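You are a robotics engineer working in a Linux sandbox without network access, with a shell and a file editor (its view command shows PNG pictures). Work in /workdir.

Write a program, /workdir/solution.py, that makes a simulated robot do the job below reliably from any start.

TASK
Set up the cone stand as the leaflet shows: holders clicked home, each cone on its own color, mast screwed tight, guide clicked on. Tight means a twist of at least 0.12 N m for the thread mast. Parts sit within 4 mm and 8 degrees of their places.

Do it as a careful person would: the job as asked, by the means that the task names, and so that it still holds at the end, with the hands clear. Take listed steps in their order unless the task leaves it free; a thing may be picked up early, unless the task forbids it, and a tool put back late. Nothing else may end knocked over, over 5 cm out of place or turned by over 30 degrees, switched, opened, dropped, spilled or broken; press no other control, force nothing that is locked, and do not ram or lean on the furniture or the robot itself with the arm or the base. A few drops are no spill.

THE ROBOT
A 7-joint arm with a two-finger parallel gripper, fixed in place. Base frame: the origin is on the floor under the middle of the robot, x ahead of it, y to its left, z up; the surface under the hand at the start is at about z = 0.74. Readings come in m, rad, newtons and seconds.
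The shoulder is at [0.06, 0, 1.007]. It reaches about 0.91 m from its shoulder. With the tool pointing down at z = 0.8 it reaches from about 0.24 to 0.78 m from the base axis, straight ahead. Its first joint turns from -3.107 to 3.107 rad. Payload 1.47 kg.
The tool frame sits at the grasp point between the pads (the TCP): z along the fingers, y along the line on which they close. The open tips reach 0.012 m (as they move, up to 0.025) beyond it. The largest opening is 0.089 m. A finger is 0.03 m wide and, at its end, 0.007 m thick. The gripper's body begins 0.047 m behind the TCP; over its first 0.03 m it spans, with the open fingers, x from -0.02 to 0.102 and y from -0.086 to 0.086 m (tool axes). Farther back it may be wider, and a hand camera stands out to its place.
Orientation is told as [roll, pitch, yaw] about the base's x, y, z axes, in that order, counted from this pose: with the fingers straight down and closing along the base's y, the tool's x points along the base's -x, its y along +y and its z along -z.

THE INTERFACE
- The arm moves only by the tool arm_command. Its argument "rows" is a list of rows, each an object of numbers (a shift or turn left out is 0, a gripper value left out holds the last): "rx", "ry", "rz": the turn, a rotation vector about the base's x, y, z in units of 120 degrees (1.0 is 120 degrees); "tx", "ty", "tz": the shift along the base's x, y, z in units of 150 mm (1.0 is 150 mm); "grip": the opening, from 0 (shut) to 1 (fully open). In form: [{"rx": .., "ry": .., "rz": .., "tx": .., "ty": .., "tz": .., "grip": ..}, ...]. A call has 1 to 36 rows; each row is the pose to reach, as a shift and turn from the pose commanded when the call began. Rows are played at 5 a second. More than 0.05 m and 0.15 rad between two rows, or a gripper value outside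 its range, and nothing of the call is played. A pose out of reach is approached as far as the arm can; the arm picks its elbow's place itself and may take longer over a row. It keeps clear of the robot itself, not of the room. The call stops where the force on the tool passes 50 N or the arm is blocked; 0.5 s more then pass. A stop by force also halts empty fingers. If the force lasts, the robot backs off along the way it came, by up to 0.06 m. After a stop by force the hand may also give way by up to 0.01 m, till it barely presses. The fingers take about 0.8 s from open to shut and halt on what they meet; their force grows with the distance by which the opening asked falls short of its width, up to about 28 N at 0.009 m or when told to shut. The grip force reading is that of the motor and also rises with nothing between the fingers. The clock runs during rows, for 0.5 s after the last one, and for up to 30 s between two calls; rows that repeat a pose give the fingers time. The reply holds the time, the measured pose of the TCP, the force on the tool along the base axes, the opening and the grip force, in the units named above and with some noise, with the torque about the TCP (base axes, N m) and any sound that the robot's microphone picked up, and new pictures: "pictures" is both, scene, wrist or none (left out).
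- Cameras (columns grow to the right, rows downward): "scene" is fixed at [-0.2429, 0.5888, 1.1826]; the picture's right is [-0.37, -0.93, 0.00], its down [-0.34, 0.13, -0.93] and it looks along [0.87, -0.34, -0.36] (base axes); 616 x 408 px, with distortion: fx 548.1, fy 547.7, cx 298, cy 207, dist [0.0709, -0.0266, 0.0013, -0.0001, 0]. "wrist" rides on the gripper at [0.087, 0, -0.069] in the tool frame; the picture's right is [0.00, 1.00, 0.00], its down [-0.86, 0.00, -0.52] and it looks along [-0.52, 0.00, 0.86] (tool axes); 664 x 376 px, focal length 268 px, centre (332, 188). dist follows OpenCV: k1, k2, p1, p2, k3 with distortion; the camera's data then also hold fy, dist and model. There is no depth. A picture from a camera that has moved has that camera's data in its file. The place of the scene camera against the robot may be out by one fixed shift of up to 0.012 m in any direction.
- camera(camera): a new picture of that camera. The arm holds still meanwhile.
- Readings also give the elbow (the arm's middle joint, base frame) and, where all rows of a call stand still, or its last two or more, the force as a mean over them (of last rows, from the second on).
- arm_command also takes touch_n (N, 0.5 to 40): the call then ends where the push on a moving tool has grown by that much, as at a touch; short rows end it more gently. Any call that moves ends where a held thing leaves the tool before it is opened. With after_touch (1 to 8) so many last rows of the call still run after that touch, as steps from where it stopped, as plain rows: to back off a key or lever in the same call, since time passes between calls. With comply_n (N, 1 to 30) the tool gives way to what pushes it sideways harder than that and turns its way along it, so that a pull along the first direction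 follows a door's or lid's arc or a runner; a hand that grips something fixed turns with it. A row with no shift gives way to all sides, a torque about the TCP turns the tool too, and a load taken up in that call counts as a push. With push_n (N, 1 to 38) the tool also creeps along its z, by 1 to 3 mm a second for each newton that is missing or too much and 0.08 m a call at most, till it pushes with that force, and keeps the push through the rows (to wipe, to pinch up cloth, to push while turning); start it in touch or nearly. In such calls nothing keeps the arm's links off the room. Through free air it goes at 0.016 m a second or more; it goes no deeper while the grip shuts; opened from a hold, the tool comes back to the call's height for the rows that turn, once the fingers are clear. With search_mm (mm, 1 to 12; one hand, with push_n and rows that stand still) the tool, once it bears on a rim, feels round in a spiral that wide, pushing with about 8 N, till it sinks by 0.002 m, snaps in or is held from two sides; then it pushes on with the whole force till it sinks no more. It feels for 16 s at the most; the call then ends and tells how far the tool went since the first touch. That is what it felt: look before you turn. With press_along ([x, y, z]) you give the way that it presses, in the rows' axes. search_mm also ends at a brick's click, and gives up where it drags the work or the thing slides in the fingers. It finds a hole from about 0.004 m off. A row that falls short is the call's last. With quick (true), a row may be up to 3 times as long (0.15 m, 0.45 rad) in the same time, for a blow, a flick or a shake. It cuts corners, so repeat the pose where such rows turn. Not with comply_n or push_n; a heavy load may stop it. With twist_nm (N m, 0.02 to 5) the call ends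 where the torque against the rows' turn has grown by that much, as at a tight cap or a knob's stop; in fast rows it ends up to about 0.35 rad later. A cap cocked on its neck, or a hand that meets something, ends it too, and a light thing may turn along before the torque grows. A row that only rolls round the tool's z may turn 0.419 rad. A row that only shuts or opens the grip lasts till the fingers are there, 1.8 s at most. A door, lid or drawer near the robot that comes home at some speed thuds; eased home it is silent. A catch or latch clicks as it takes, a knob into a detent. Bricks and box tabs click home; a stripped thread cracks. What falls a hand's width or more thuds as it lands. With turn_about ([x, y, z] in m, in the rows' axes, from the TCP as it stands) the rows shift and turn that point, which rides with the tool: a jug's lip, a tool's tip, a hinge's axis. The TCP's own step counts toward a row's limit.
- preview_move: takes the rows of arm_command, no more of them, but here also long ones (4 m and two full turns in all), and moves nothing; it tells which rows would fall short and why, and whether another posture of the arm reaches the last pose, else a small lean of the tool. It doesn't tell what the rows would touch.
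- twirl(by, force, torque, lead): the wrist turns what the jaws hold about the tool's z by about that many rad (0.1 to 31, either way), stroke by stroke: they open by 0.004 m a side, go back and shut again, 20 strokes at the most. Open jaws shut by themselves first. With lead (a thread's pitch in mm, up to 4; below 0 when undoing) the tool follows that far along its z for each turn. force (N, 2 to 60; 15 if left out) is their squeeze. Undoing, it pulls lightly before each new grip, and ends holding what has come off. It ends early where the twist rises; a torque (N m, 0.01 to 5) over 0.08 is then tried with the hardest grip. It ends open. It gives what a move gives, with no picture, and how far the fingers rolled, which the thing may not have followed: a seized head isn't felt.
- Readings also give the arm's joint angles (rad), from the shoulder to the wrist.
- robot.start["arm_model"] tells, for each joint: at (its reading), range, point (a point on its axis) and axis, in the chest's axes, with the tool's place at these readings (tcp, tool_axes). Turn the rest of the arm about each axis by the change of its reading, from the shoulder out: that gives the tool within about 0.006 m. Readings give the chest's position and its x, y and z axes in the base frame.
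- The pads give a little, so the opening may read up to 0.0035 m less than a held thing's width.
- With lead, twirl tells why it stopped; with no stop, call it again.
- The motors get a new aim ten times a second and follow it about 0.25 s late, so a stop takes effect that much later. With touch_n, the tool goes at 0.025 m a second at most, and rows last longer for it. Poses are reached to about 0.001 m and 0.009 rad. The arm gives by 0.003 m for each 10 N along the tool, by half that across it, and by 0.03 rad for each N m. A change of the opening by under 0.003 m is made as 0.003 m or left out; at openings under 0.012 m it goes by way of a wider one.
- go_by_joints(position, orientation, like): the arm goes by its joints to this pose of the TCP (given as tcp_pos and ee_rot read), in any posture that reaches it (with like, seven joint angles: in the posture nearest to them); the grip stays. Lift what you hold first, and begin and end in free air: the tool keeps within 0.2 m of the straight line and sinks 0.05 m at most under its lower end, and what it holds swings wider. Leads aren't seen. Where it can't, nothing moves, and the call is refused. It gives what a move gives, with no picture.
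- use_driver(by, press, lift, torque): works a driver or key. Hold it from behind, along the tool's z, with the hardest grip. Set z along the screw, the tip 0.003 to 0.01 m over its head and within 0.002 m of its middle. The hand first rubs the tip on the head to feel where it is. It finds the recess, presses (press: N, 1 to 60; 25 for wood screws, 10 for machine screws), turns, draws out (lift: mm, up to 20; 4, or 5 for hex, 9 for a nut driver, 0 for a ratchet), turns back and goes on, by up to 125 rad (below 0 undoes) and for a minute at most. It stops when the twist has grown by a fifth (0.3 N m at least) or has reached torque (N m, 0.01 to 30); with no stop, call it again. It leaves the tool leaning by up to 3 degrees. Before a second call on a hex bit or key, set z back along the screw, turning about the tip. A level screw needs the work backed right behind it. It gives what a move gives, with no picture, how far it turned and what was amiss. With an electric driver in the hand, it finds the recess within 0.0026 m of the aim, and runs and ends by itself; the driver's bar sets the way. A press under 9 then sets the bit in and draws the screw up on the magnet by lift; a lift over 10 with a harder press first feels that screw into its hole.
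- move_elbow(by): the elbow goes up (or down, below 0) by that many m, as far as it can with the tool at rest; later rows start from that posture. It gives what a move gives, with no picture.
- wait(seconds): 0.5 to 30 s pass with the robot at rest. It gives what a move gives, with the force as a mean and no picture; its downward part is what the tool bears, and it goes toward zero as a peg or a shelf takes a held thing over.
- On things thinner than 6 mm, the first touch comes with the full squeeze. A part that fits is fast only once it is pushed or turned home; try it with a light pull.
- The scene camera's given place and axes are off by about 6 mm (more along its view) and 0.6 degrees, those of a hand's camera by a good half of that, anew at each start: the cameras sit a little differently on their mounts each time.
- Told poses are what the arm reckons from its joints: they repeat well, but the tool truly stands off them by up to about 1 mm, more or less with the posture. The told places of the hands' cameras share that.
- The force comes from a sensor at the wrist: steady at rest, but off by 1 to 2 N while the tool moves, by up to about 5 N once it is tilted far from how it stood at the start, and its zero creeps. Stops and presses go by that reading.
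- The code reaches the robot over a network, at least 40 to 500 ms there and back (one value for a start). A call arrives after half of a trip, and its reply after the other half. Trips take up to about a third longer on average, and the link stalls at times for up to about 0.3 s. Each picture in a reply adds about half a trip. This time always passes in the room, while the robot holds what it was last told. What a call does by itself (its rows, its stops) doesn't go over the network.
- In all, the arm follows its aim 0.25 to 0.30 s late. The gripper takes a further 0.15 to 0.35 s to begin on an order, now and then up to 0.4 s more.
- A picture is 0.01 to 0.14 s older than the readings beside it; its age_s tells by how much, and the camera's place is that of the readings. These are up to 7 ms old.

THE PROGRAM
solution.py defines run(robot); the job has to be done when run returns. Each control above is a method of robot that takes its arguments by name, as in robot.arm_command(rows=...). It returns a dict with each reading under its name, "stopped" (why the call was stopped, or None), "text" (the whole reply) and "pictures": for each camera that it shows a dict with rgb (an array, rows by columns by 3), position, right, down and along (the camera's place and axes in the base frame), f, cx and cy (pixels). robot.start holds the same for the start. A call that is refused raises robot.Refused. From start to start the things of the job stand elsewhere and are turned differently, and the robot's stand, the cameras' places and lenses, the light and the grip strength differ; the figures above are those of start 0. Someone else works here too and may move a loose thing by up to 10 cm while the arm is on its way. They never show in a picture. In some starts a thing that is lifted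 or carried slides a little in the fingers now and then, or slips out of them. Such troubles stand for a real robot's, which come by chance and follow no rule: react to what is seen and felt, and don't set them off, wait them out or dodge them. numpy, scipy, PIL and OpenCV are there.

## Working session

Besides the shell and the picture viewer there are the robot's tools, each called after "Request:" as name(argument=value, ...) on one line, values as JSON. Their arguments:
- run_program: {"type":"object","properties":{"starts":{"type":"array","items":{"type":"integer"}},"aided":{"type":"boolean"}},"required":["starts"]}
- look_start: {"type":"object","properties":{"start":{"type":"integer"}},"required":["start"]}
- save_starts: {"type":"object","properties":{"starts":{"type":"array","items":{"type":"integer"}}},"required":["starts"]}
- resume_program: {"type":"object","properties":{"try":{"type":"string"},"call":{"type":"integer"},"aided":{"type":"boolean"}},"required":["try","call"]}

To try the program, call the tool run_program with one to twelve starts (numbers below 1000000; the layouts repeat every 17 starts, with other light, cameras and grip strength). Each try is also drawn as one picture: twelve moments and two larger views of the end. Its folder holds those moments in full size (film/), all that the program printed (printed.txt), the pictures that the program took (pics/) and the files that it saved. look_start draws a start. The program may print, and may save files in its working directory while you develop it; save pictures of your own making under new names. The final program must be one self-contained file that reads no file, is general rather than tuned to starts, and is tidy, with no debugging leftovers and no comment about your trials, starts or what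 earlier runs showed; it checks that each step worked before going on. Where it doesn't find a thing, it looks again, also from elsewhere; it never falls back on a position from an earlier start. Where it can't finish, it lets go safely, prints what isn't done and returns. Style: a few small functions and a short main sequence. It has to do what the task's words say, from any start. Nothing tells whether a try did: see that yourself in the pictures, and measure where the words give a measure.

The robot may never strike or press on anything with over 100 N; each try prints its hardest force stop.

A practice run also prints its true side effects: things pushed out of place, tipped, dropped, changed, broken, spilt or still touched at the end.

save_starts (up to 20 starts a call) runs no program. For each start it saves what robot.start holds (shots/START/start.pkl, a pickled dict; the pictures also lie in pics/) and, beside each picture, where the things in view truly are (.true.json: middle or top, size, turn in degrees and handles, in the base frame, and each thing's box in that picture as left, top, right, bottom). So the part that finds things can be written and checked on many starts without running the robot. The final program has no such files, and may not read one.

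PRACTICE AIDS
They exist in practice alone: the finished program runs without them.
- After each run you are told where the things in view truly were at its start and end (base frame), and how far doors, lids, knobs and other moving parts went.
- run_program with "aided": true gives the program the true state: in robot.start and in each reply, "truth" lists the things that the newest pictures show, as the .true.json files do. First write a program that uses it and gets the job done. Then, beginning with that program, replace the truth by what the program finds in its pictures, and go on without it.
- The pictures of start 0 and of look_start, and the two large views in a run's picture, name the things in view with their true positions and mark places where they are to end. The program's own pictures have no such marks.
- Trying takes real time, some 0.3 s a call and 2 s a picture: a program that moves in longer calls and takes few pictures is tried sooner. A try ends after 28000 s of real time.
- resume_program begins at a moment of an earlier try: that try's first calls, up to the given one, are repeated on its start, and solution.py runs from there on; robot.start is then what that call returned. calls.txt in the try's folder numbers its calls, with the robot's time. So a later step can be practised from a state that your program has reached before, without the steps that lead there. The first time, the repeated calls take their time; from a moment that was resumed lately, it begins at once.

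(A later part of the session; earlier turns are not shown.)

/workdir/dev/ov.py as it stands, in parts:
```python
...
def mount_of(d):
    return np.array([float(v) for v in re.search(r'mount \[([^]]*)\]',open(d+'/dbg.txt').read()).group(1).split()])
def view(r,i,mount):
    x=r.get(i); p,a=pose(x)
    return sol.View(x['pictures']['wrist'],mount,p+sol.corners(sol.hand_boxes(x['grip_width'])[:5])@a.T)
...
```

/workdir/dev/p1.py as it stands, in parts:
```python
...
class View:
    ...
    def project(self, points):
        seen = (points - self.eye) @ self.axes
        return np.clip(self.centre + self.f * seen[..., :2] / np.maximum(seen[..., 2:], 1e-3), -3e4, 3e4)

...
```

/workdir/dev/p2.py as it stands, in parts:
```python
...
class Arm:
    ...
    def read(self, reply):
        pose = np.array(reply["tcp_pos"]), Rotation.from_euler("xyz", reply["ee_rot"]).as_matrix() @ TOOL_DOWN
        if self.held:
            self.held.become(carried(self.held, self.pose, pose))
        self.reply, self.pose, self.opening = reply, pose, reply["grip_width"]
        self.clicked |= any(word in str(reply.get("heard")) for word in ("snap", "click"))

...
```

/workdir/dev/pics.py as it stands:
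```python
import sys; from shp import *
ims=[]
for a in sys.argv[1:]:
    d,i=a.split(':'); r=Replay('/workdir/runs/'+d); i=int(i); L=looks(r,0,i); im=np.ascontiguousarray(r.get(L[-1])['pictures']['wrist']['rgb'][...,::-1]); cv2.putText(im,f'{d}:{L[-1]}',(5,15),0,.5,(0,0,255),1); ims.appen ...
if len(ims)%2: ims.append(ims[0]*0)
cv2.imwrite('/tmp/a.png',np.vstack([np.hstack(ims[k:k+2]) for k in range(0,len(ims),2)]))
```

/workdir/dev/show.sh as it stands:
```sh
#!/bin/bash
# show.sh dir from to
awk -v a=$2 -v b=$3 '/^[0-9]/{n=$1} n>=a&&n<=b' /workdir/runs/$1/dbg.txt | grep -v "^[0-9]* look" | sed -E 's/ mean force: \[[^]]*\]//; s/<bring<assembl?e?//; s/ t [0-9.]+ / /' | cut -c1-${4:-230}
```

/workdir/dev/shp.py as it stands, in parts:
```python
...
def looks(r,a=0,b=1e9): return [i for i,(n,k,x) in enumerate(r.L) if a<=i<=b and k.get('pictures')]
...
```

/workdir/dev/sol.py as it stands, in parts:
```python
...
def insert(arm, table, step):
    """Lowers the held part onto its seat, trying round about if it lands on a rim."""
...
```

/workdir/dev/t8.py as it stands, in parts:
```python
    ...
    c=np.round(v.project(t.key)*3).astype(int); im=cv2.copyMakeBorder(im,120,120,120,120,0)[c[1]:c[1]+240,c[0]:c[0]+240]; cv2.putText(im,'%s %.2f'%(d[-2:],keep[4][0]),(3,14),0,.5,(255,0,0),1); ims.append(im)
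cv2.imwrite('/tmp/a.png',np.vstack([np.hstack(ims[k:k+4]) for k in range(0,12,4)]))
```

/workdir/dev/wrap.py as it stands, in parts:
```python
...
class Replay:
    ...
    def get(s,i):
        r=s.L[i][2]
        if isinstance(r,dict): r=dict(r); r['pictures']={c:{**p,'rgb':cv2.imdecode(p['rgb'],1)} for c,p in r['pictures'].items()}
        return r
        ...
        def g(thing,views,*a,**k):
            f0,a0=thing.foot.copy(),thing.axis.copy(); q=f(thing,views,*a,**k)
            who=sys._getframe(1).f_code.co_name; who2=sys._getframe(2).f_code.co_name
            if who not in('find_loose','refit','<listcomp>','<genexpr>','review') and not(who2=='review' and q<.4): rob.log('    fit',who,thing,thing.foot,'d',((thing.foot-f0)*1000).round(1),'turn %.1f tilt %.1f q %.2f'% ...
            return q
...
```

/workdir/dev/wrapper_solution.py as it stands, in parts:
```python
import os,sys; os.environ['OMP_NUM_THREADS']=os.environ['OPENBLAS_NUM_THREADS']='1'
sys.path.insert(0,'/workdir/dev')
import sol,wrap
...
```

```bash
cd /workdir/dev; python3 - <<'E'
import glob,re,numpy as np
car={}
for d in sorted(glob.glob('/workdir/runs/0[23][0-9]_*')):
    if d.split('/')[-1][:3] not in('028','029','030','031'): continue
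    T=open(d+'/dbg.txt').read(); L=T.split('\n'); b=np.array([float(x) for x in re.search(r'fit calibrate base \[([^]]*)\]',T).group(1).split()])
    for i,l in enumerate(L):
        m=re.search(r'fit spot_it (?:\w+ )?(holder|cone|mast|guide)',l)
        if m: kind=m.group(1)
        if ' move<lift<take' in l: car[kind]=car.get(kind,0)+1
        if 'no longer in' in l:
            j=max(k for k in range(i) if ' grip<take' in L[k]); g=lambda s:(float(re.search(r' t ([\d.]+)',s).group(1)),np.array(eval(re.search(r' t [\d.]+ (\[[^]]*\])',s).group(1))))
            (t0,p0),(t1,p1)=g(L[j]),g(L[i-1]); print(d[-12:],kind,L[i-1].split()[1][:22],'dt %.1f moved %.3f up %.3f to base %.3f'%(t1-t0,np.linalg.norm((p1-p0)[:2]),p1[2]-p0[2],np.linalg.norm((p1-b)[:2])))
print(car)
E
python3 - <<'E'
import sys; sys.path.insert(0,'/workdir/dev')
from shp import *
ims=[]
for s,a,b,key in [(112,379,415,(.596,.316,.78)),(115,356,392,(.727,.449,.75)),(116,294,330,(.418,.297,.78)),(117,311,347,(.455,.266,.78)),(119,305,343,(.6,.508,.78)),(123,358,394,(.536,.329,.78)),(113,458,494,(.606,.407,.76)),(118,384,420,(.519,.192,.88)),(122,429,468,(.5,.1,.8))]:
    d=f'/workdir/runs/031_start{s}'; r=Replay(d); m=mount_of(d); V=[view(r,i,m) for i in looks(r,a,b)][:10]
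    v=min(V,key=lambda v:np.linalg.norm((v.project(np.array(key))-(332,110))*(1,2)))
    c=np.round(v.project(np.array(key))).astype(int); im=cv2.copyMakeBorder(np.ascontiguousarray(v.raw[...,::-1]),110,110,110,110,0)[c[1]+10:c[1]+210,c[0]:c[0]+220]; im=cv2.resize(im,None,fx=2,fy=2,interpolation=cv2.INTER_CUBIC); cv2.putText(im,f'{s}',(5,15),0,.5,(0,0,255),1); ims.append(im)
cv2.imwrite('/tmp/a.png',np.vstack([np.hstack(ims[k:k+3]) for k in range(0,len(ims),3)]))
E
```

```text
/028_start17 holder move<lift<take<turn_ov dt 2.1 moved 0.000 up 0.050 to base 0.261
/028_start17 holder travel<bring<assemble dt 4.8 moved 0.076 up 0.077 to base 0.123
/028_start18 holder travel<bring<assemble dt 6.9 moved 0.300 up 0.077 to base 0.074
/028_start23 holder travel<turn_over<bring dt 9.1 moved 0.092 up 0.049 to base 0.189
/029_start24 holder travel<bring<assemble dt 5.0 moved 0.076 up 0.076 to base 0.114
/029_start26 holder travel<bring<assemble dt 5.9 moved 0.226 up 0.076 to base 0.047
/029_start26 holder move<lift<take<turn_ov dt 1.9 moved 0.000 up 0.051 to base 0.176
/029_start28 holder travel<turn_over<bring dt 7.5 moved 0.037 up 0.050 to base 0.238
/029_start28 holder travel<turn_over<bring dt 9.3 moved 0.017 up 0.050 to base 0.228
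/029_start30 cone travel<bring<assemble dt 4.5 moved 0.114 up 0.082 to base 0.097
/029_start32 holder travel<bring<assemble dt 7.4 moved 0.358 up 0.120 to base 0.073
/029_start32 holder travel<turn_over<bring dt 11.6 moved 0.064 up 0.050 to base 0.220
/029_start32 cone move<lift<take<bring<a dt 2.0 moved 0.001 up 0.050 to base 0.185
/029_start33 holder travel<bring<assemble dt 5.3 moved 0.215 up 0.075 to base 0.073
/029_start33 holder move<lift<take<turn_ov dt 2.1 moved 0.000 up 0.050 to base 0.141
/029_start33 holder travel<turn_over<bring dt 8.0 moved 0.067 up 0.075 to base 0.100
/029_start33 cone travel<bring<assemble dt 4.4 moved 0.026 up 0.133 to base 0.317
/029_start40 holder travel<turn_over<bring dt 5.8 moved 0.012 up 0.076 to base 0.335
/029_start40 holder travel<turn_over<bring dt 5.1 moved 0.004 up 0.051 to base 0.229
030_start100 holder travel<bring<assemble dt 3.8 moved 0.021 up 0.126 to base 0.268
030_start106 cone travel<bring<assemble dt 5.3 moved 0.239 up 0.083 to base 0.022
030_start107 cone travel<turn_over<bring dt 13.1 moved 0.175 up 0.053 to base 0.199
030_start110 cone move<lift<take<bring<a dt 1.7 moved 0.000 up 0.050 to base 0.270
030_start110 mast travel<turn_over<bring dt 7.1 moved 0.171 up 0.074 to base 0.174
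031_start112 cone move<lift<take<bring<a dt 1.7 moved 0.001 up 0.050 to base 0.188
{'holder': 439, 'cone': 189, 'mast': 53, 'guide': 37}
```

View /tmp/a.png

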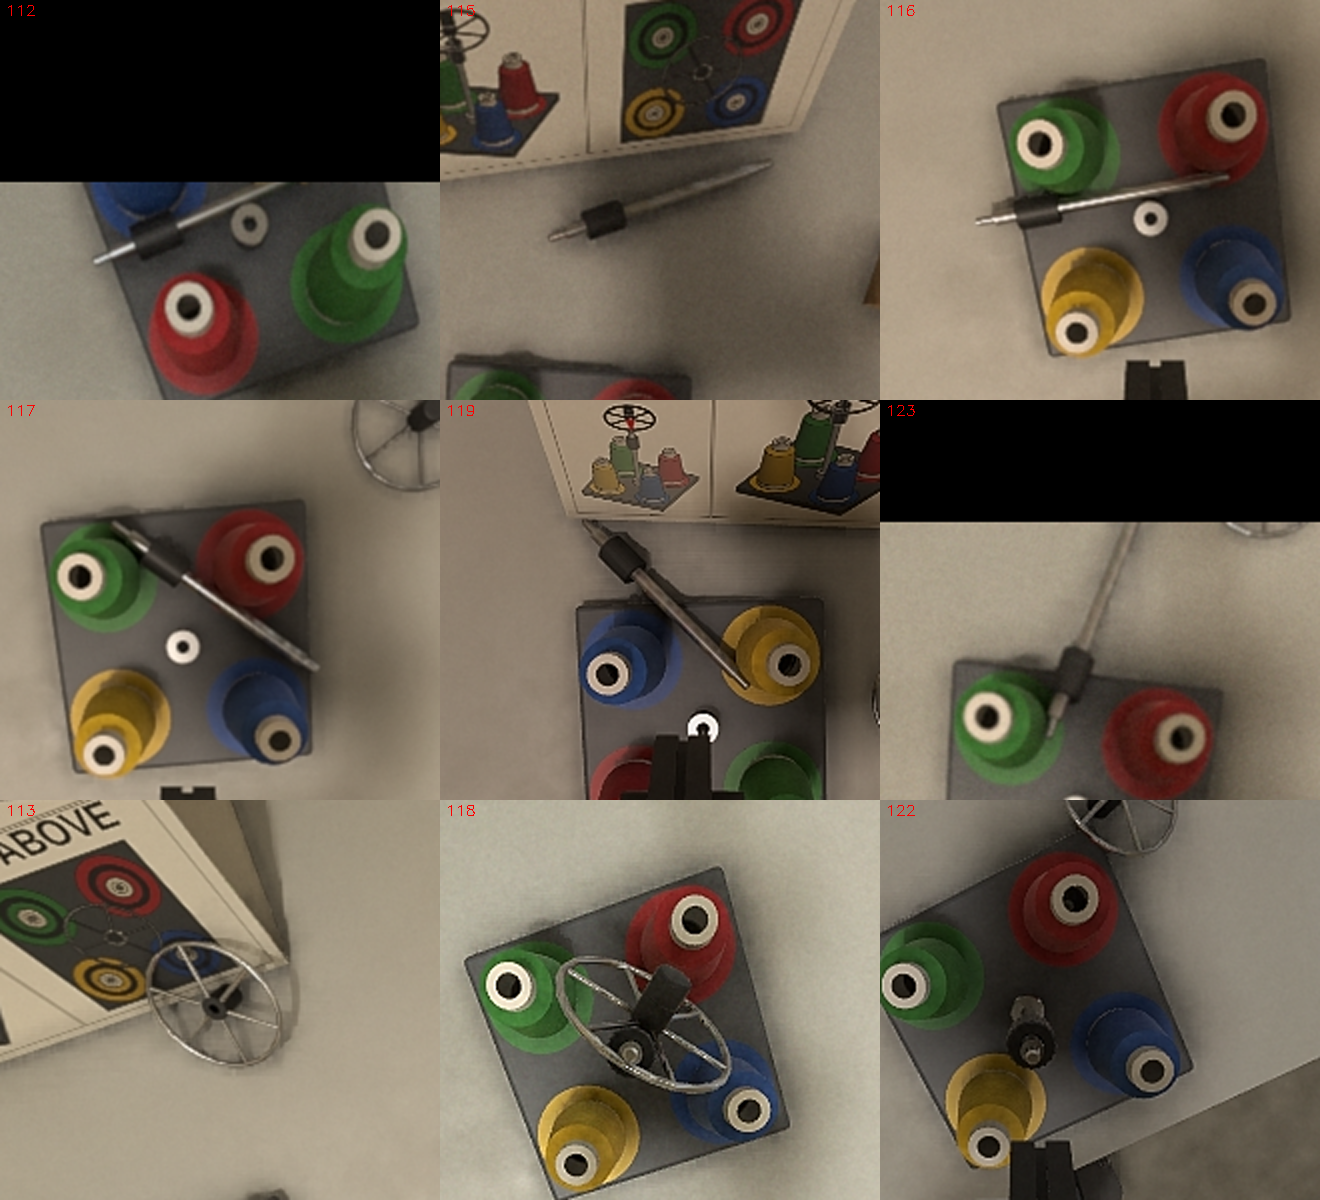

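```bash
cd /workdir/dev; ./show.sh 031_start122 463 475 170 | grep -v "sits\|survey"; for s in 117 123; do awk '/DROP mast/{f=1} f' ../runs/031_start$s/dbg.txt | grep "^      mast\|fit spot_it mast" | cut -c1-150; done;  for s in 114 120 121 122 113; do echo $s; awk '/DROP mast/{f=1} f' ../runs/031_start$s/dbg.txt | grep "^      mast\|fit spot_it mast\|^[0-9]* feel<insert.*: 4}\|measure_held mast" | cut -c1-130|head -12; done; python3 pics.py 031_start122:470 031_start123:465
```

```text
    fit measure_base base [0.4747 0.1403 0.7572] d [ 0.1 -0.1  0. ] turn 0.0 tilt 0.0 q 0.90
    fit candidates guide [ 0.8498 -0.2576  0.7354] d [ 1.8 -5.6 -4.8] turn 5.2 tilt 5.2 q 0.46
    fit candidates guide [ 0.8485 -0.1398  0.7399] d [ 0.5  0.2 -0.3] turn 6.4 tilt 6.4 q 0.25
    fit candidates guide [0.6352 0.133  0.7408] d [-0.8  1.   0.6] turn 4.4 tilt 4.4 q 0.37
    fit candidates guide [0.4729 0.2264 0.7554] d [ 0.9 -1.6 -1.7] turn 1.9 tilt 1.9 q 0.34
    fit candidates guide [ 0.8358 -0.1334  0.7403] d [-0.2 -1.4  0.1] turn 1.6 tilt 1.6 q 0.23
    fit candidates guide [0.6376 0.1328 0.7402] d [-2.4  0.8  0. ] turn 2.8 tilt 2.8 q 0.39
    fit candidates guide [0.2019 0.1612 0.7357] d [-2.1  1.2 -4.5] turn 4.1 tilt 4.1 q 0.26
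    fit candidates guide [0.4726 0.2261 0.7513] d [ 0.6 -1.9 -0.2] turn 1.0 tilt 1.0 q 0.32
    fit candidates guide [0.6352 0.133  0.7408] d [-0.8  1.   0.6] turn 4.4 tilt 4.4 q 0.37
    fit candidates guide [0.4727 0.2266 0.7591] d [ 0.7 -1.4 -3.7] turn 0.5 tilt 0.5 q 0.32
    fit candidates guide [0.6376 0.1328 0.7402] d [-2.4  0.8  0. ] turn 2.8 tilt 2.8 q 0.39
    fit candidates guide [0.4726 0.2238 0.7716] d [ 0.6 -0.2 -2.6] turn 2.1 tilt 2.1 q 0.28
    fit candidates guide [0.4655 0.2268 0.7454] d [ 1.5 -1.2 -0.5] turn 3.6 tilt 3.6 q 0.29
    fit candidates guide [0.6275 0.1359 0.7575] d [-0.5 -0.1  0.4] turn 7.1 tilt 7.1 q 0.52
    fit candidates guide [0.475  0.2246 0.7515] d [ 1.1 -1.3 -1.5] turn 2.9 tilt 20.8 q 0.38
    fit candidates guide [0.4776 0.2236 0.7522] d [ 0.9 -0.4 -0.8] turn 4.4 tilt 18.7 q 0.38
    fit candidates guide [0.6281 0.1339 0.7596] d [-0.8  0.5  0.9] turn 4.9 tilt 21.3 q 0.60
    fit candidates guide [0.4789 0.2233 0.761 ] d [ 2.1 -0.7 -3.3] turn 5.9 tilt 21.0 q 0.40
    fit candidates guide [0.628  0.1348 0.759 ] d [ 0.7 -1.1  0.3] turn 2.4 tilt 20.4 q 0.57
    fit candidates guide [0.4795 0.2239 0.7625] d [ 1.7 -1.9 -1.8] turn 4.4 tilt 22.3 q 0.40
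    fit candidates guide [0.4798 0.2208 0.773 ] d [ 2.  -1.1 -2.7] turn 6.7 tilt 24.6 q 0.31
    fit candidates guide [0.4765 0.2218 0.7648] d [ 0.7 -2.2 -1.2] turn 2.5 tilt 34.9 q 0.36
    fit candidates guide [0.4753 0.2245 0.7644] d [ 0.3  0.5 -1.5] turn 1.8 tilt 37.3 q 0.42
    fit candidates guide [0.484  0.2241 0.7736] d [ 0.3  0.1 -3.8] turn 2.0 tilt 36.2 q 0.31
    fit candidates guide [0.4556 0.0658 0.7835] d [ 1.8 -0.3  0.5] turn 1.4 tilt 37.2 q 0.27
    fit candidates guide [0.4875 0.2159 0.7657] d [-2.4 -0.5 -0.3] turn 3.8 tilt 38.4 q 0.35
    fit candidates guide [0.482  0.221  0.7777] d [-1.1  1.   0.4] turn 5.1 tilt 32.4 q 0.39
    fit candidates guide [0.4903 0.2127 0.7845] d [ 0.2 -1.1  1.5] turn 2.8 tilt 38.8 q 0.30
    fit candidates guide [0.4729 0.0811 0.811 ] d [0.7 1.1 0.5] turn 1.4 tilt 53.9 q 0.34
    fit candidates guide [0.4762 0.0767 0.8177] d [-0.   0.7  1.5] turn 1.6 tilt 52.7 q 0.30
    fit candidates guide [0.4044 0.1568 0.8006] d [ 0.  -0.8  1.4] turn 1.7 tilt 52.4 q 0.25
    fit candidates guide [0.4761 0.0808 0.8222] d [-0.1  0.8  0.4] turn 0.4 tilt 53.6 q 0.31
    fit candidates guide [0.4852 0.0556 0.8044] d [ 0.  -0.3 -0.4] turn 0.7 tilt 53.3 q 0.31
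    fit candidates guide [0.4048 0.1535 0.8117] d [ 0.4 -0.1  1.2] turn 1.7 tilt 53.6 q 0.28
    fit candidates guide [0.4159 0.127  0.8282] d [-0.5  0.6  0.7] turn 2.9 tilt 51.2 q 0.27
    fit candidates guide [0.386  0.1176 0.8062] d [-0.5  1.4  0. ] turn 0.3 tilt 72.0 q 0.28
    fit candidates guide [0.389  0.1192 0.815 ] d [-1.6  3.  -2.4] turn 1.7 tilt 73.5 q 0.35
    fit candidates guide [0.3907 0.1124 0.7989] d [ 0.2  0.1 -1.6] turn 2.3 tilt 73.8 q 0.33
    fit candidates guide [0.3989 0.1208 0.8361] d [0.3 0.6 1.6] turn 1.4 tilt 73.3 q 0.28
    fit candidates guide [0.4772 0.099  0.8052] d [-0.2 -0.8 -0.9] turn 1.6 tilt 72.6 q 0.28
    fit candidates guide [0.3892 0.1176 0.8215] d [-0.3  1.1 -1.7] turn 4.8 tilt 71.6 q 0.43
    fit candidates guide [0.394  0.1167 0.8242] d [-0.6  0.5 -4.6] turn 0.6 tilt 72.1 q 0.32
    fit candidates guide [0.383  0.1195 0.8042] d [0.2 0.6 1. ] turn 2.9 tilt 89.0 q 0.28
    fit candidates guide [0.3868 0.1126 0.8154] d [0.1 1.7 0.9] turn 2.6 tilt 88.0 q 0.28
    fit candidates guide [0.3821 0.1206 0.7996] d [-0.7  1.7  2.1] turn 3.8 tilt 87.3 q 0.20
    fit candidates guide [0.3872 0.1121 0.8238] d [0.4 1.2 3.6] turn 1.8 tilt 88.3 q 0.27
    fit candidates guide [0.3856 0.1162 0.7882] d [-1.2  1.4  2. ] turn 2.9 tilt 87.1 q 0.25
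    fit candidates guide [0.3921 0.0977 0.8289] d [-1.1  0.5 -2.6] turn 2.3 tilt 92.3 q 0.30
    fit candidates guide [0.3943 0.0999 0.8375] d [-0.4  1.   0.3] turn 1.9 tilt 88.1 q 0.25
    fit candidates guide [0.3942 0.1201 0.841 ] d [ 0.8  0.4 -0.1] turn 0.9 tilt 107.8 q 0.31
    fit candidates guide [0.3897 0.1313 0.8501] d [ 0.3 -0.5 -2.3] turn 3.4 tilt 106.2 q 0.29
    fit candidates guide [0.5355 0.2067 0.7934] d [ 1.  -1.5 -2.4] turn 2.9 tilt 105.1 q 0.36
    fit candidates guide [0.3909 0.1306 0.8567] d [ 1.5 -1.2 -1.3] turn 2.5 tilt 105.9 q 0.27
    fit candidates guide [0.3986 0.1163 0.8419] d [0.1 0.7 0.8] turn 4.6 tilt 109.0 q 0.34
    fit candidates guide [0.3996 0.115  0.8463] d [ 1.1 -0.5 -0.4] turn 4.8 tilt 108.5 q 0.36
    fit candidates guide [0.461  0.0573 0.8446] d [-0.5  1.5 -2.1] turn 2.0 tilt 107.8 q 0.29
    fit candidates guide [0.461  0.2164 0.7985] d [ 1.4 -1.2 -2.4] turn 1.5 tilt 125.8 q 0.28
    fit candidates guide [0.6366 0.1226 0.7775] d [ 0.5  0.7 -0.8] turn 1.5 tilt 127.0 q 0.44
    fit candidates guide [0.6367 0.1257 0.7774] d [ 0.3  0.1 -0.9] turn 2.9 tilt 128.9 q 0.51
    fit candidates guide [0.3992 0.1018 0.8455] d [-0.7 -0.1 -0.8] turn 1.1 tilt 125.1 q 0.23
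    fit candidates guide [0.4646 0.2125 0.7983] d [ 0.7 -1.5 -2.6] turn 3.2 tilt 127.1 q 0.23
    fit candidates guide [0.4807 0.2357 0.7922] d [1.5 2.1 2.6] turn 8.1 tilt 122.2 q 0.42
    fit candidates guide [0.4599 0.2169 0.8024] d [ 0.3 -0.7 -4.2] turn 1.7 tilt 125.7 q 0.24
    fit candidates guide [0.6325 0.1304 0.768 ] d [-0.5  1.9 -0.4] turn 3.1 tilt 146.7 q 0.73
    fit candidates guide [0.633  0.1313 0.7676] d [-2.1 -0.7 -0.8] turn 6.2 tilt 146.9 q 0.71
    fit candidates guide [0.4683 0.0737 0.7712] d [ 0.6 -2.3 -2.9] turn 2.7 tilt 145.5 q 0.32
    fit candidates guide [0.465  0.0743 0.7783] d [ 1.3 -1.7 -1.4] turn 5.2 tilt 149.1 q 0.31
    fit candidates guide [0.4677 0.0788 0.7725] d [ 0.7 -1.2 -1.6] turn 4.0 tilt 145.2 q 0.28
    fit candidates guide [0.4571 0.0742 0.7695] d [2.2 1.7 1.1] turn 6.6 tilt 148.9 q 0.38
    fit candidates guide [0.463  0.0793 0.7777] d [-0.  -0.7 -2. ] turn 7.2 tilt 143.3 q 0.26
    fit candidates guide [0.6321 0.1313 0.7677] d [-0.6 -0.7 -0.2] turn 8.1 tilt 154.0 q 0.71
    fit candidates guide [0.6308 0.1328 0.7668] d [ 1.  -1.1 -1.1] turn 7.1 tilt 156.2 q 0.68
    fit candidates guide [0.6336 0.1304 0.7707] d [-0.2  0.5 -2.8] turn 6.7 tilt 156.1 q 0.61
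    fit candidates guide [0.6326 0.1311 0.7689] d [-0.1 -1.  -4.7] turn 7.3 tilt 154.9 q 0.66
    fit candidates guide [0.4631 0.0752 0.7653] d [-0.2 -0.8 -2.5] turn 10.6 tilt 159.7 q 0.37
    fit candidates guide [0.4617 0.0787 0.7641] d [-0.5  0.8 -3.8] turn 9.2 tilt 164.5 q 0.38
    fit candidates guide [0.464  0.0711 0.768 ] d [ 3.2 -0.9  0.2] turn 1.0 tilt 163.0 q 0.32
    fit candidates guide [0.4581 0.0728 0.7745] d [2.1 0.8 2. ] turn 5.3 tilt 174.7 q 0.25
    fit candidates guide [0.6257 0.1388 0.7659] d [ 1.7 -1.2 -1. ] turn 6.6 tilt 173.4 q 0.37
    fit candidates guide [0.4651 0.0792 0.7662] d [-2.9 -0.8 -0.7] turn 9.1 tilt 170.9 q 0.34
    fit candidates guide [0.4628 0.0796 0.7701] d [-1.2 -0.4 -2.5] turn 6.3 tilt 173.7 q 0.35
    fit candidates guide [0.5002 0.0763 0.7713] d [ 0.2  0.3 -1.3] turn 3.0 tilt 177.0 q 0.30
    fit candidates guide [0.6256 0.1357 0.7691] d [ 1.6 -0.3 -3.4] turn 6.0 tilt 174.0 q 0.49
    fit candidates guide [0.4645 0.2307 0.7624] d [ 0.5 -1.3 -4.5] turn 3.0 tilt 177.0 q 0.25
  SURVEY None cpu 38 mount [-0.0042  0.0021  0.0043  0.0001  0.0005  0.0046] [('cone', 'blue'), ('cone', 'green'), ('cone', 'red'), ('cone', 'yellow'), ('holder', 'blue')
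      guide [0.624 0.137 0.751] 146
466 grip<reach_for<take<turn_over 2  [0.304, 0.2646, 1.06] F [0.0, -0.6, 0.0] w 0.0424 0.0 q357 [ 0.4  0.4 -0.4]
468 travel<reach_for<take<turn_over 27  [0.6365, 0.1481, 0.8932] F [-0.1, -0.5, -0.2] w 0.0424 0.1 q357 [ 0.5 -0.3 -0.5]
469 travel<reach_for<take<turn_over 4  [0.6364, 0.1478, 0.8457] F [-0.1, -0.5, -0.1] w 0.0424 0.0 q357 [ 0.5 -0.3 -0.5]
    fit spot_it guide [0.6322 0.1308 0.767 ] d [-0.3  0.4 -1.1] turn 1.9 tilt 146.9 q 0.60
471 move<reach_for<take<turn_over 4  [0.6348, 0.1484, 0.8307] F [-0.1, -0.5, 0.0] w 0.0424 0.0 q357 [ 0.5 -0.3 -0.5]
472 feel<reach_for<take<turn_over 17 {'touch_n': 5} [0.6348, 0.1481, 0.7702] F [-0.3, -0.5, 0.0] w 0.0424 0.0 q357 [ 0.5 -0.4 -0.5]
473 grip<take<turn_over 2  [0.6348, 0.1482, 0.7706] F [-0.3, -0.7, 0.1] w 0.0405 26.5 q357 [ 0.5 -0.4 -0.5]
  PRINT Looking again: the fingers did not close on the guide.
474 grip<let_go<free_hand 2  [0.6348, 0.1482, 0.7704] F [-0.1, -0.6, -0.5] w 0.0536 0.1 q357 [ 0.5 -0.4 -0.5]
475 move<let_go<free_hand 7  [0.6352, 0.1481, 0.8404] F [-0.1, -0.6, -0.7] w 0.054 0.1 q357 [ 0.5 -0.3 -0.5]
      mast [0.259 0.04  0.835] 139
    fit spot_it mast [0.2952 0.1179 0.9375] d [-0.2 -0.6 -0.9] turn 1.2 tilt 139.1 q 0.43
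      mast [0.253 0.073 0.835] 32
    fit spot_it mast [ 0.2165 -0.0027  0.7209] d [-7.5 -9.3 -0.1] turn 2.5 tilt 32.5 q 0.35
      mast [0.282 0.03  0.872] 162
      mast [0.493 0.318 0.766] 81
    fit spot_it mast [0.6261 0.3564 0.7448] d [ 5.7 -1.7 -1.2] turn 1.2 tilt 81.6 q 0.43
      mast [0.272 0.109 0.889] 154
    fit spot_it mast [0.3156 0.1582 1.0104] d [ 4.2  7.2 -0.3] turn 0.3 tilt 154.7 q 0.32
      mast [0.212 0.152 0.907] 141
    fit spot_it mast [0.2172 0.2505 1.0119] d [-2.3 13.4  0. ] turn 0.3 tilt 141.1 q 0.35
114
      mast [0.402 0.153 0.752] 102
    fit spot_it mast [0.4779 0.2604 0.7822] d [ 0.1 -0.6 -0.5] turn 0.5 tilt 102.7 q 0.51
    fit spot_it mast [ 0.6407 -0.0392  0.7448] d [0.  1.8 1.1] turn 0.1 tilt 87.0 q 0.86
    fit measure_held mast [0.5032 0.2384 0.794 ] d [ 0.2 -0.1  0. ] turn 0.2 tilt 0.5 q 0.77
    fit measure_held mast [0.504  0.2392 0.7877] d [-0.2  0.2 -0.2] turn 0.1 tilt 0.6 q 0.79
395 feel<insert<bring<assemble 27 {'touch_n': 4} t 875.4 [0.4907, 0.2316, 0.9096] F [-0.4, 0.6, -0.3] w 0.0211 28.0 q357 [ 1.6 -2.
    fit measure_held mast [0.5042 0.2392 0.7869] d [-0.2 -0.4 -0.4] turn 0.1 tilt 0.7 q 0.79
398 feel<insert<bring<assemble 26 {'touch_n': 4} t 881.3 [0.4909, 0.2317, 0.9092] F [-0.3, 0.7, -0.3] w 0.0211 28.1 q357 [ 1.6 -2.
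    fit measure_held mast [0.5035 0.239  0.7877] d [-0.6 -0.3 -0.3] turn 0.3 tilt 1.0 q 0.85
401 feel<insert<bring<assemble 26 {'touch_n': 4} t 887.2 [0.4934, 0.232, 0.9099] F [-0.5, 1.0, 0.7] w 0.0211 27.7 q357 [ 1.6 -2.8 
    fit measure_held mast [0.5061 0.2388 0.7876] d [-0.  -0.2  0.1] turn 0.1 tilt 1.1 q 0.79
404 feel<insert<bring<assemble 26 {'touch_n': 4} t 893.1 [0.4919, 0.2332, 0.91] F [-0.7, 0.6, 1.3] w 0.0211 28.2 q357 [ 1.6 -2.8  
120
      mast [0.381 0.104 0.751] 86
    fit spot_it mast [0.3614 0.2368 0.7448] d [2.8 0.2 2. ] turn 1.1 tilt 87.0 q 0.84
    fit measure_held mast [0.5282 0.2315 0.7955] d [-0.6 -0.8  0.1] turn 0.5 tilt 0.6 q 0.84
    fit measure_held mast [0.529  0.233  0.7892] d [-0.1 -0.   0.5] turn 0.1 tilt 0.5 q 0.84
372 feel<insert<bring<assemble 27 {'touch_n': 4} t 886.9 [0.5133, 0.2269, 0.9083] F [0.3, -0.6, 0.2] w 0.0213 28.0 q357 [-0.   0.1
    fit measure_held mast [0.5291 0.2329 0.7886] d [-0.5  0.3  0.4] turn 0.0 tilt 0.6 q 0.85
375 feel<insert<bring<assemble 26 {'touch_n': 4} t 893.5 [0.5136, 0.2266, 0.9083] F [0.3, -0.6, -0.1] w 0.0213 27.6 q357 [-0.   0.
    fit measure_held mast [0.5293 0.2331 0.7881] d [ 0.4 -0.1 -0.4] turn 0.1 tilt 0.5 q 0.78
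378 feel<insert<bring<assemble 26 {'touch_n': 4} t 900.2 [0.5145, 0.2265, 0.9085] F [0.4, -0.7, 0.2] w 0.0213 27.9 q357 [-0.   0.1
    fit measure_held mast [0.5305 0.2323 0.7874] d [-0.  -0.2 -0.6] turn 0.3 tilt 0.8 q 0.81
381 feel<insert<bring<assemble 26 {'touch_n': 4} t 906.9 [0.5132, 0.2286, 0.9083] F [0.2, -0.9, 0.3] w 0.0213 27.8 q357 [-0.   0.1
    fit measure_held mast [0.5284 0.2344 0.7895] d [-0.2 -0.3  0.5] turn 0.0 tilt 0.8 q 0.79
121
      mast [0.543 0.359 0.753] 98
    fit spot_it mast [0.4358 0.2803 0.7752] d [-0.   0.5  1.2] turn 0.3 tilt 99.0 q 0.70
    fit spot_it mast [0.2617 0.4022 0.7454] d [ 1.8 -0.9  1. ] turn 0.9 tilt 86.9 q 0.87
    fit measure_held mast [0.4251 0.2681 0.7959] d [ 1.4 -0.7  0.7] turn 0.4 tilt 0.6 q 0.71
    fit measure_held mast [0.4225 0.2681 0.7875] d [-0.7 -0.4 -1.2] turn 0.5 tilt 0.1 q 0.73
383 feel<insert<bring<assemble 26 {'touch_n': 4} t 875.6 [0.4057, 0.2698, 0.909] F [0.2, -1.1, -0.4] w 0.0217 28.0 q357 [ 1.  -1.7
    fit measure_held mast [0.4221 0.2686 0.7886] d [-1.1 -0.2  0.4] turn 0.5 tilt 0.4 q 0.74
386 feel<insert<bring<assemble 27 {'touch_n': 4} t 881.7 [0.4067, 0.2694, 0.909] F [0.7, -0.9, -0.5] w 0.0217 28.2 q357 [ 0.9 -1.7
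    fit measure_held mast [0.4226 0.2686 0.7888] d [-0.6  0.1  0.4] turn 0.1 tilt 0.5 q 0.66
389 feel<insert<bring<assemble 27 {'touch_n': 4} t 887.9 [0.4086, 0.2695, 0.9091] F [0.7, -1.1, -0.8] w 0.0217 27.8 q357 [ 0.9 -1.
    fit measure_held mast [0.4243 0.2691 0.7879] d [ 0.3  0.5 -0.4] turn 0.2 tilt 0.7 q 0.70
392 feel<insert<bring<assemble 26 {'touch_n': 4} t 893.9 [0.4074, 0.2702, 0.9091] F [0.5, -0.9, -0.5] w 0.0217 27.8 q357 [ 0.9 -1.
122
      mast [0.563 0.138 0.868] 19
    fit spot_it mast [0.6017 0.1623 0.7414] d [0.5 0.2 0.4] turn 0.1 tilt 19.7 q 0.72
    fit measure_held mast [0.4679 0.137  0.7983] d [-6.  -3.5  2.8] turn 3.1 tilt 3.3 q 0.70
    fit measure_held mast [0.4671 0.1379 0.7815] d [-7.4 -2.6 -7.5] turn 2.1 tilt 2.1 q 0.56
    fit measure_held mast [0.4922 0.1487 0.7936] d [17.5  8.   4.9] turn 6.8 tilt 6.8 q 0.73
    fit measure_held mast [0.4756 0.1411 0.7888] d [-0.4  0.3  0.1] turn 0.2 tilt 0.3 q 0.84
405 feel<insert<bring<assemble 27 {'touch_n': 4} t 940.6 [0.4697, 0.1381, 0.9072] F [-0.3, -0.4, -0.2] w 0.0211 27.8 q357 [ 0.6  0
    fit spot_it mast [0.475  0.1406 0.7621] d [0.4 0.3 0.5] turn 0.2 tilt 0.2 q 0.69
113
      mast [0.432 0.448 0.755] 99
    fit spot_it mast [0.3781 0.3272 0.7778] d [0.5 0.7 0.1] turn 0.1 tilt 99.8 q 0.68
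    fit spot_it mast [0.1458 0.4635 0.7454] d [ 0.6 -1.7  0.1] turn 2.1 tilt 86.8 q 0.81
    fit measure_held mast [0.344  0.3407 0.797 ] d [-0.3 -0.2  1.3] turn 0.1 tilt 0.3 q 0.75
    fit measure_held mast [0.3434 0.3408 0.7891] d [ 0.2 -0.5 -0.2] turn 0.3 tilt 0.3 q 0.80
420 feel<insert<bring<assemble 26 {'touch_n': 4} t 987.3 [0.3435, 0.3249, 0.9104] F [-3.2, 1.4, 1.1] w 0.022 27.9 q357 [ 0.3  1.7 
    fit measure_held mast [0.3433 0.3405 0.7888] d [-0.2 -0.8 -0.4] turn 0.5 tilt 0.7 q 0.80
423 feel<insert<bring<assemble 26 {'touch_n': 4} t 993.7 [0.3435, 0.3254, 0.9103] F [-3.5, 1.8, 0.6] w 0.022 27.1 q357 [ 0.3  1.7 
    fit measure_held mast [0.3433 0.341  0.7892] d [ 0.3 -0.1 -0.1] turn 0.1 tilt 0.7 q 0.78
426 feel<insert<bring<assemble 26 {'touch_n': 4} t 1000.0 [0.3445, 0.3259, 0.9103] F [-3.7, 1.8, 0.6] w 0.0216 28.0 q357 [ 0.3  1.
    fit measure_held mast [0.3451 0.3411 0.7895] d [ 0.6 -0.4  0.4] turn 0.2 tilt 0.9 q 0.73
429 feel<insert<bring<assemble 27 {'touch_n': 4} t 1006.5 [0.3438, 0.3273, 0.9106] F [-3.3, 1.8, 1.0] w 0.0216 28.3 q357 [ 0.3  1.
```

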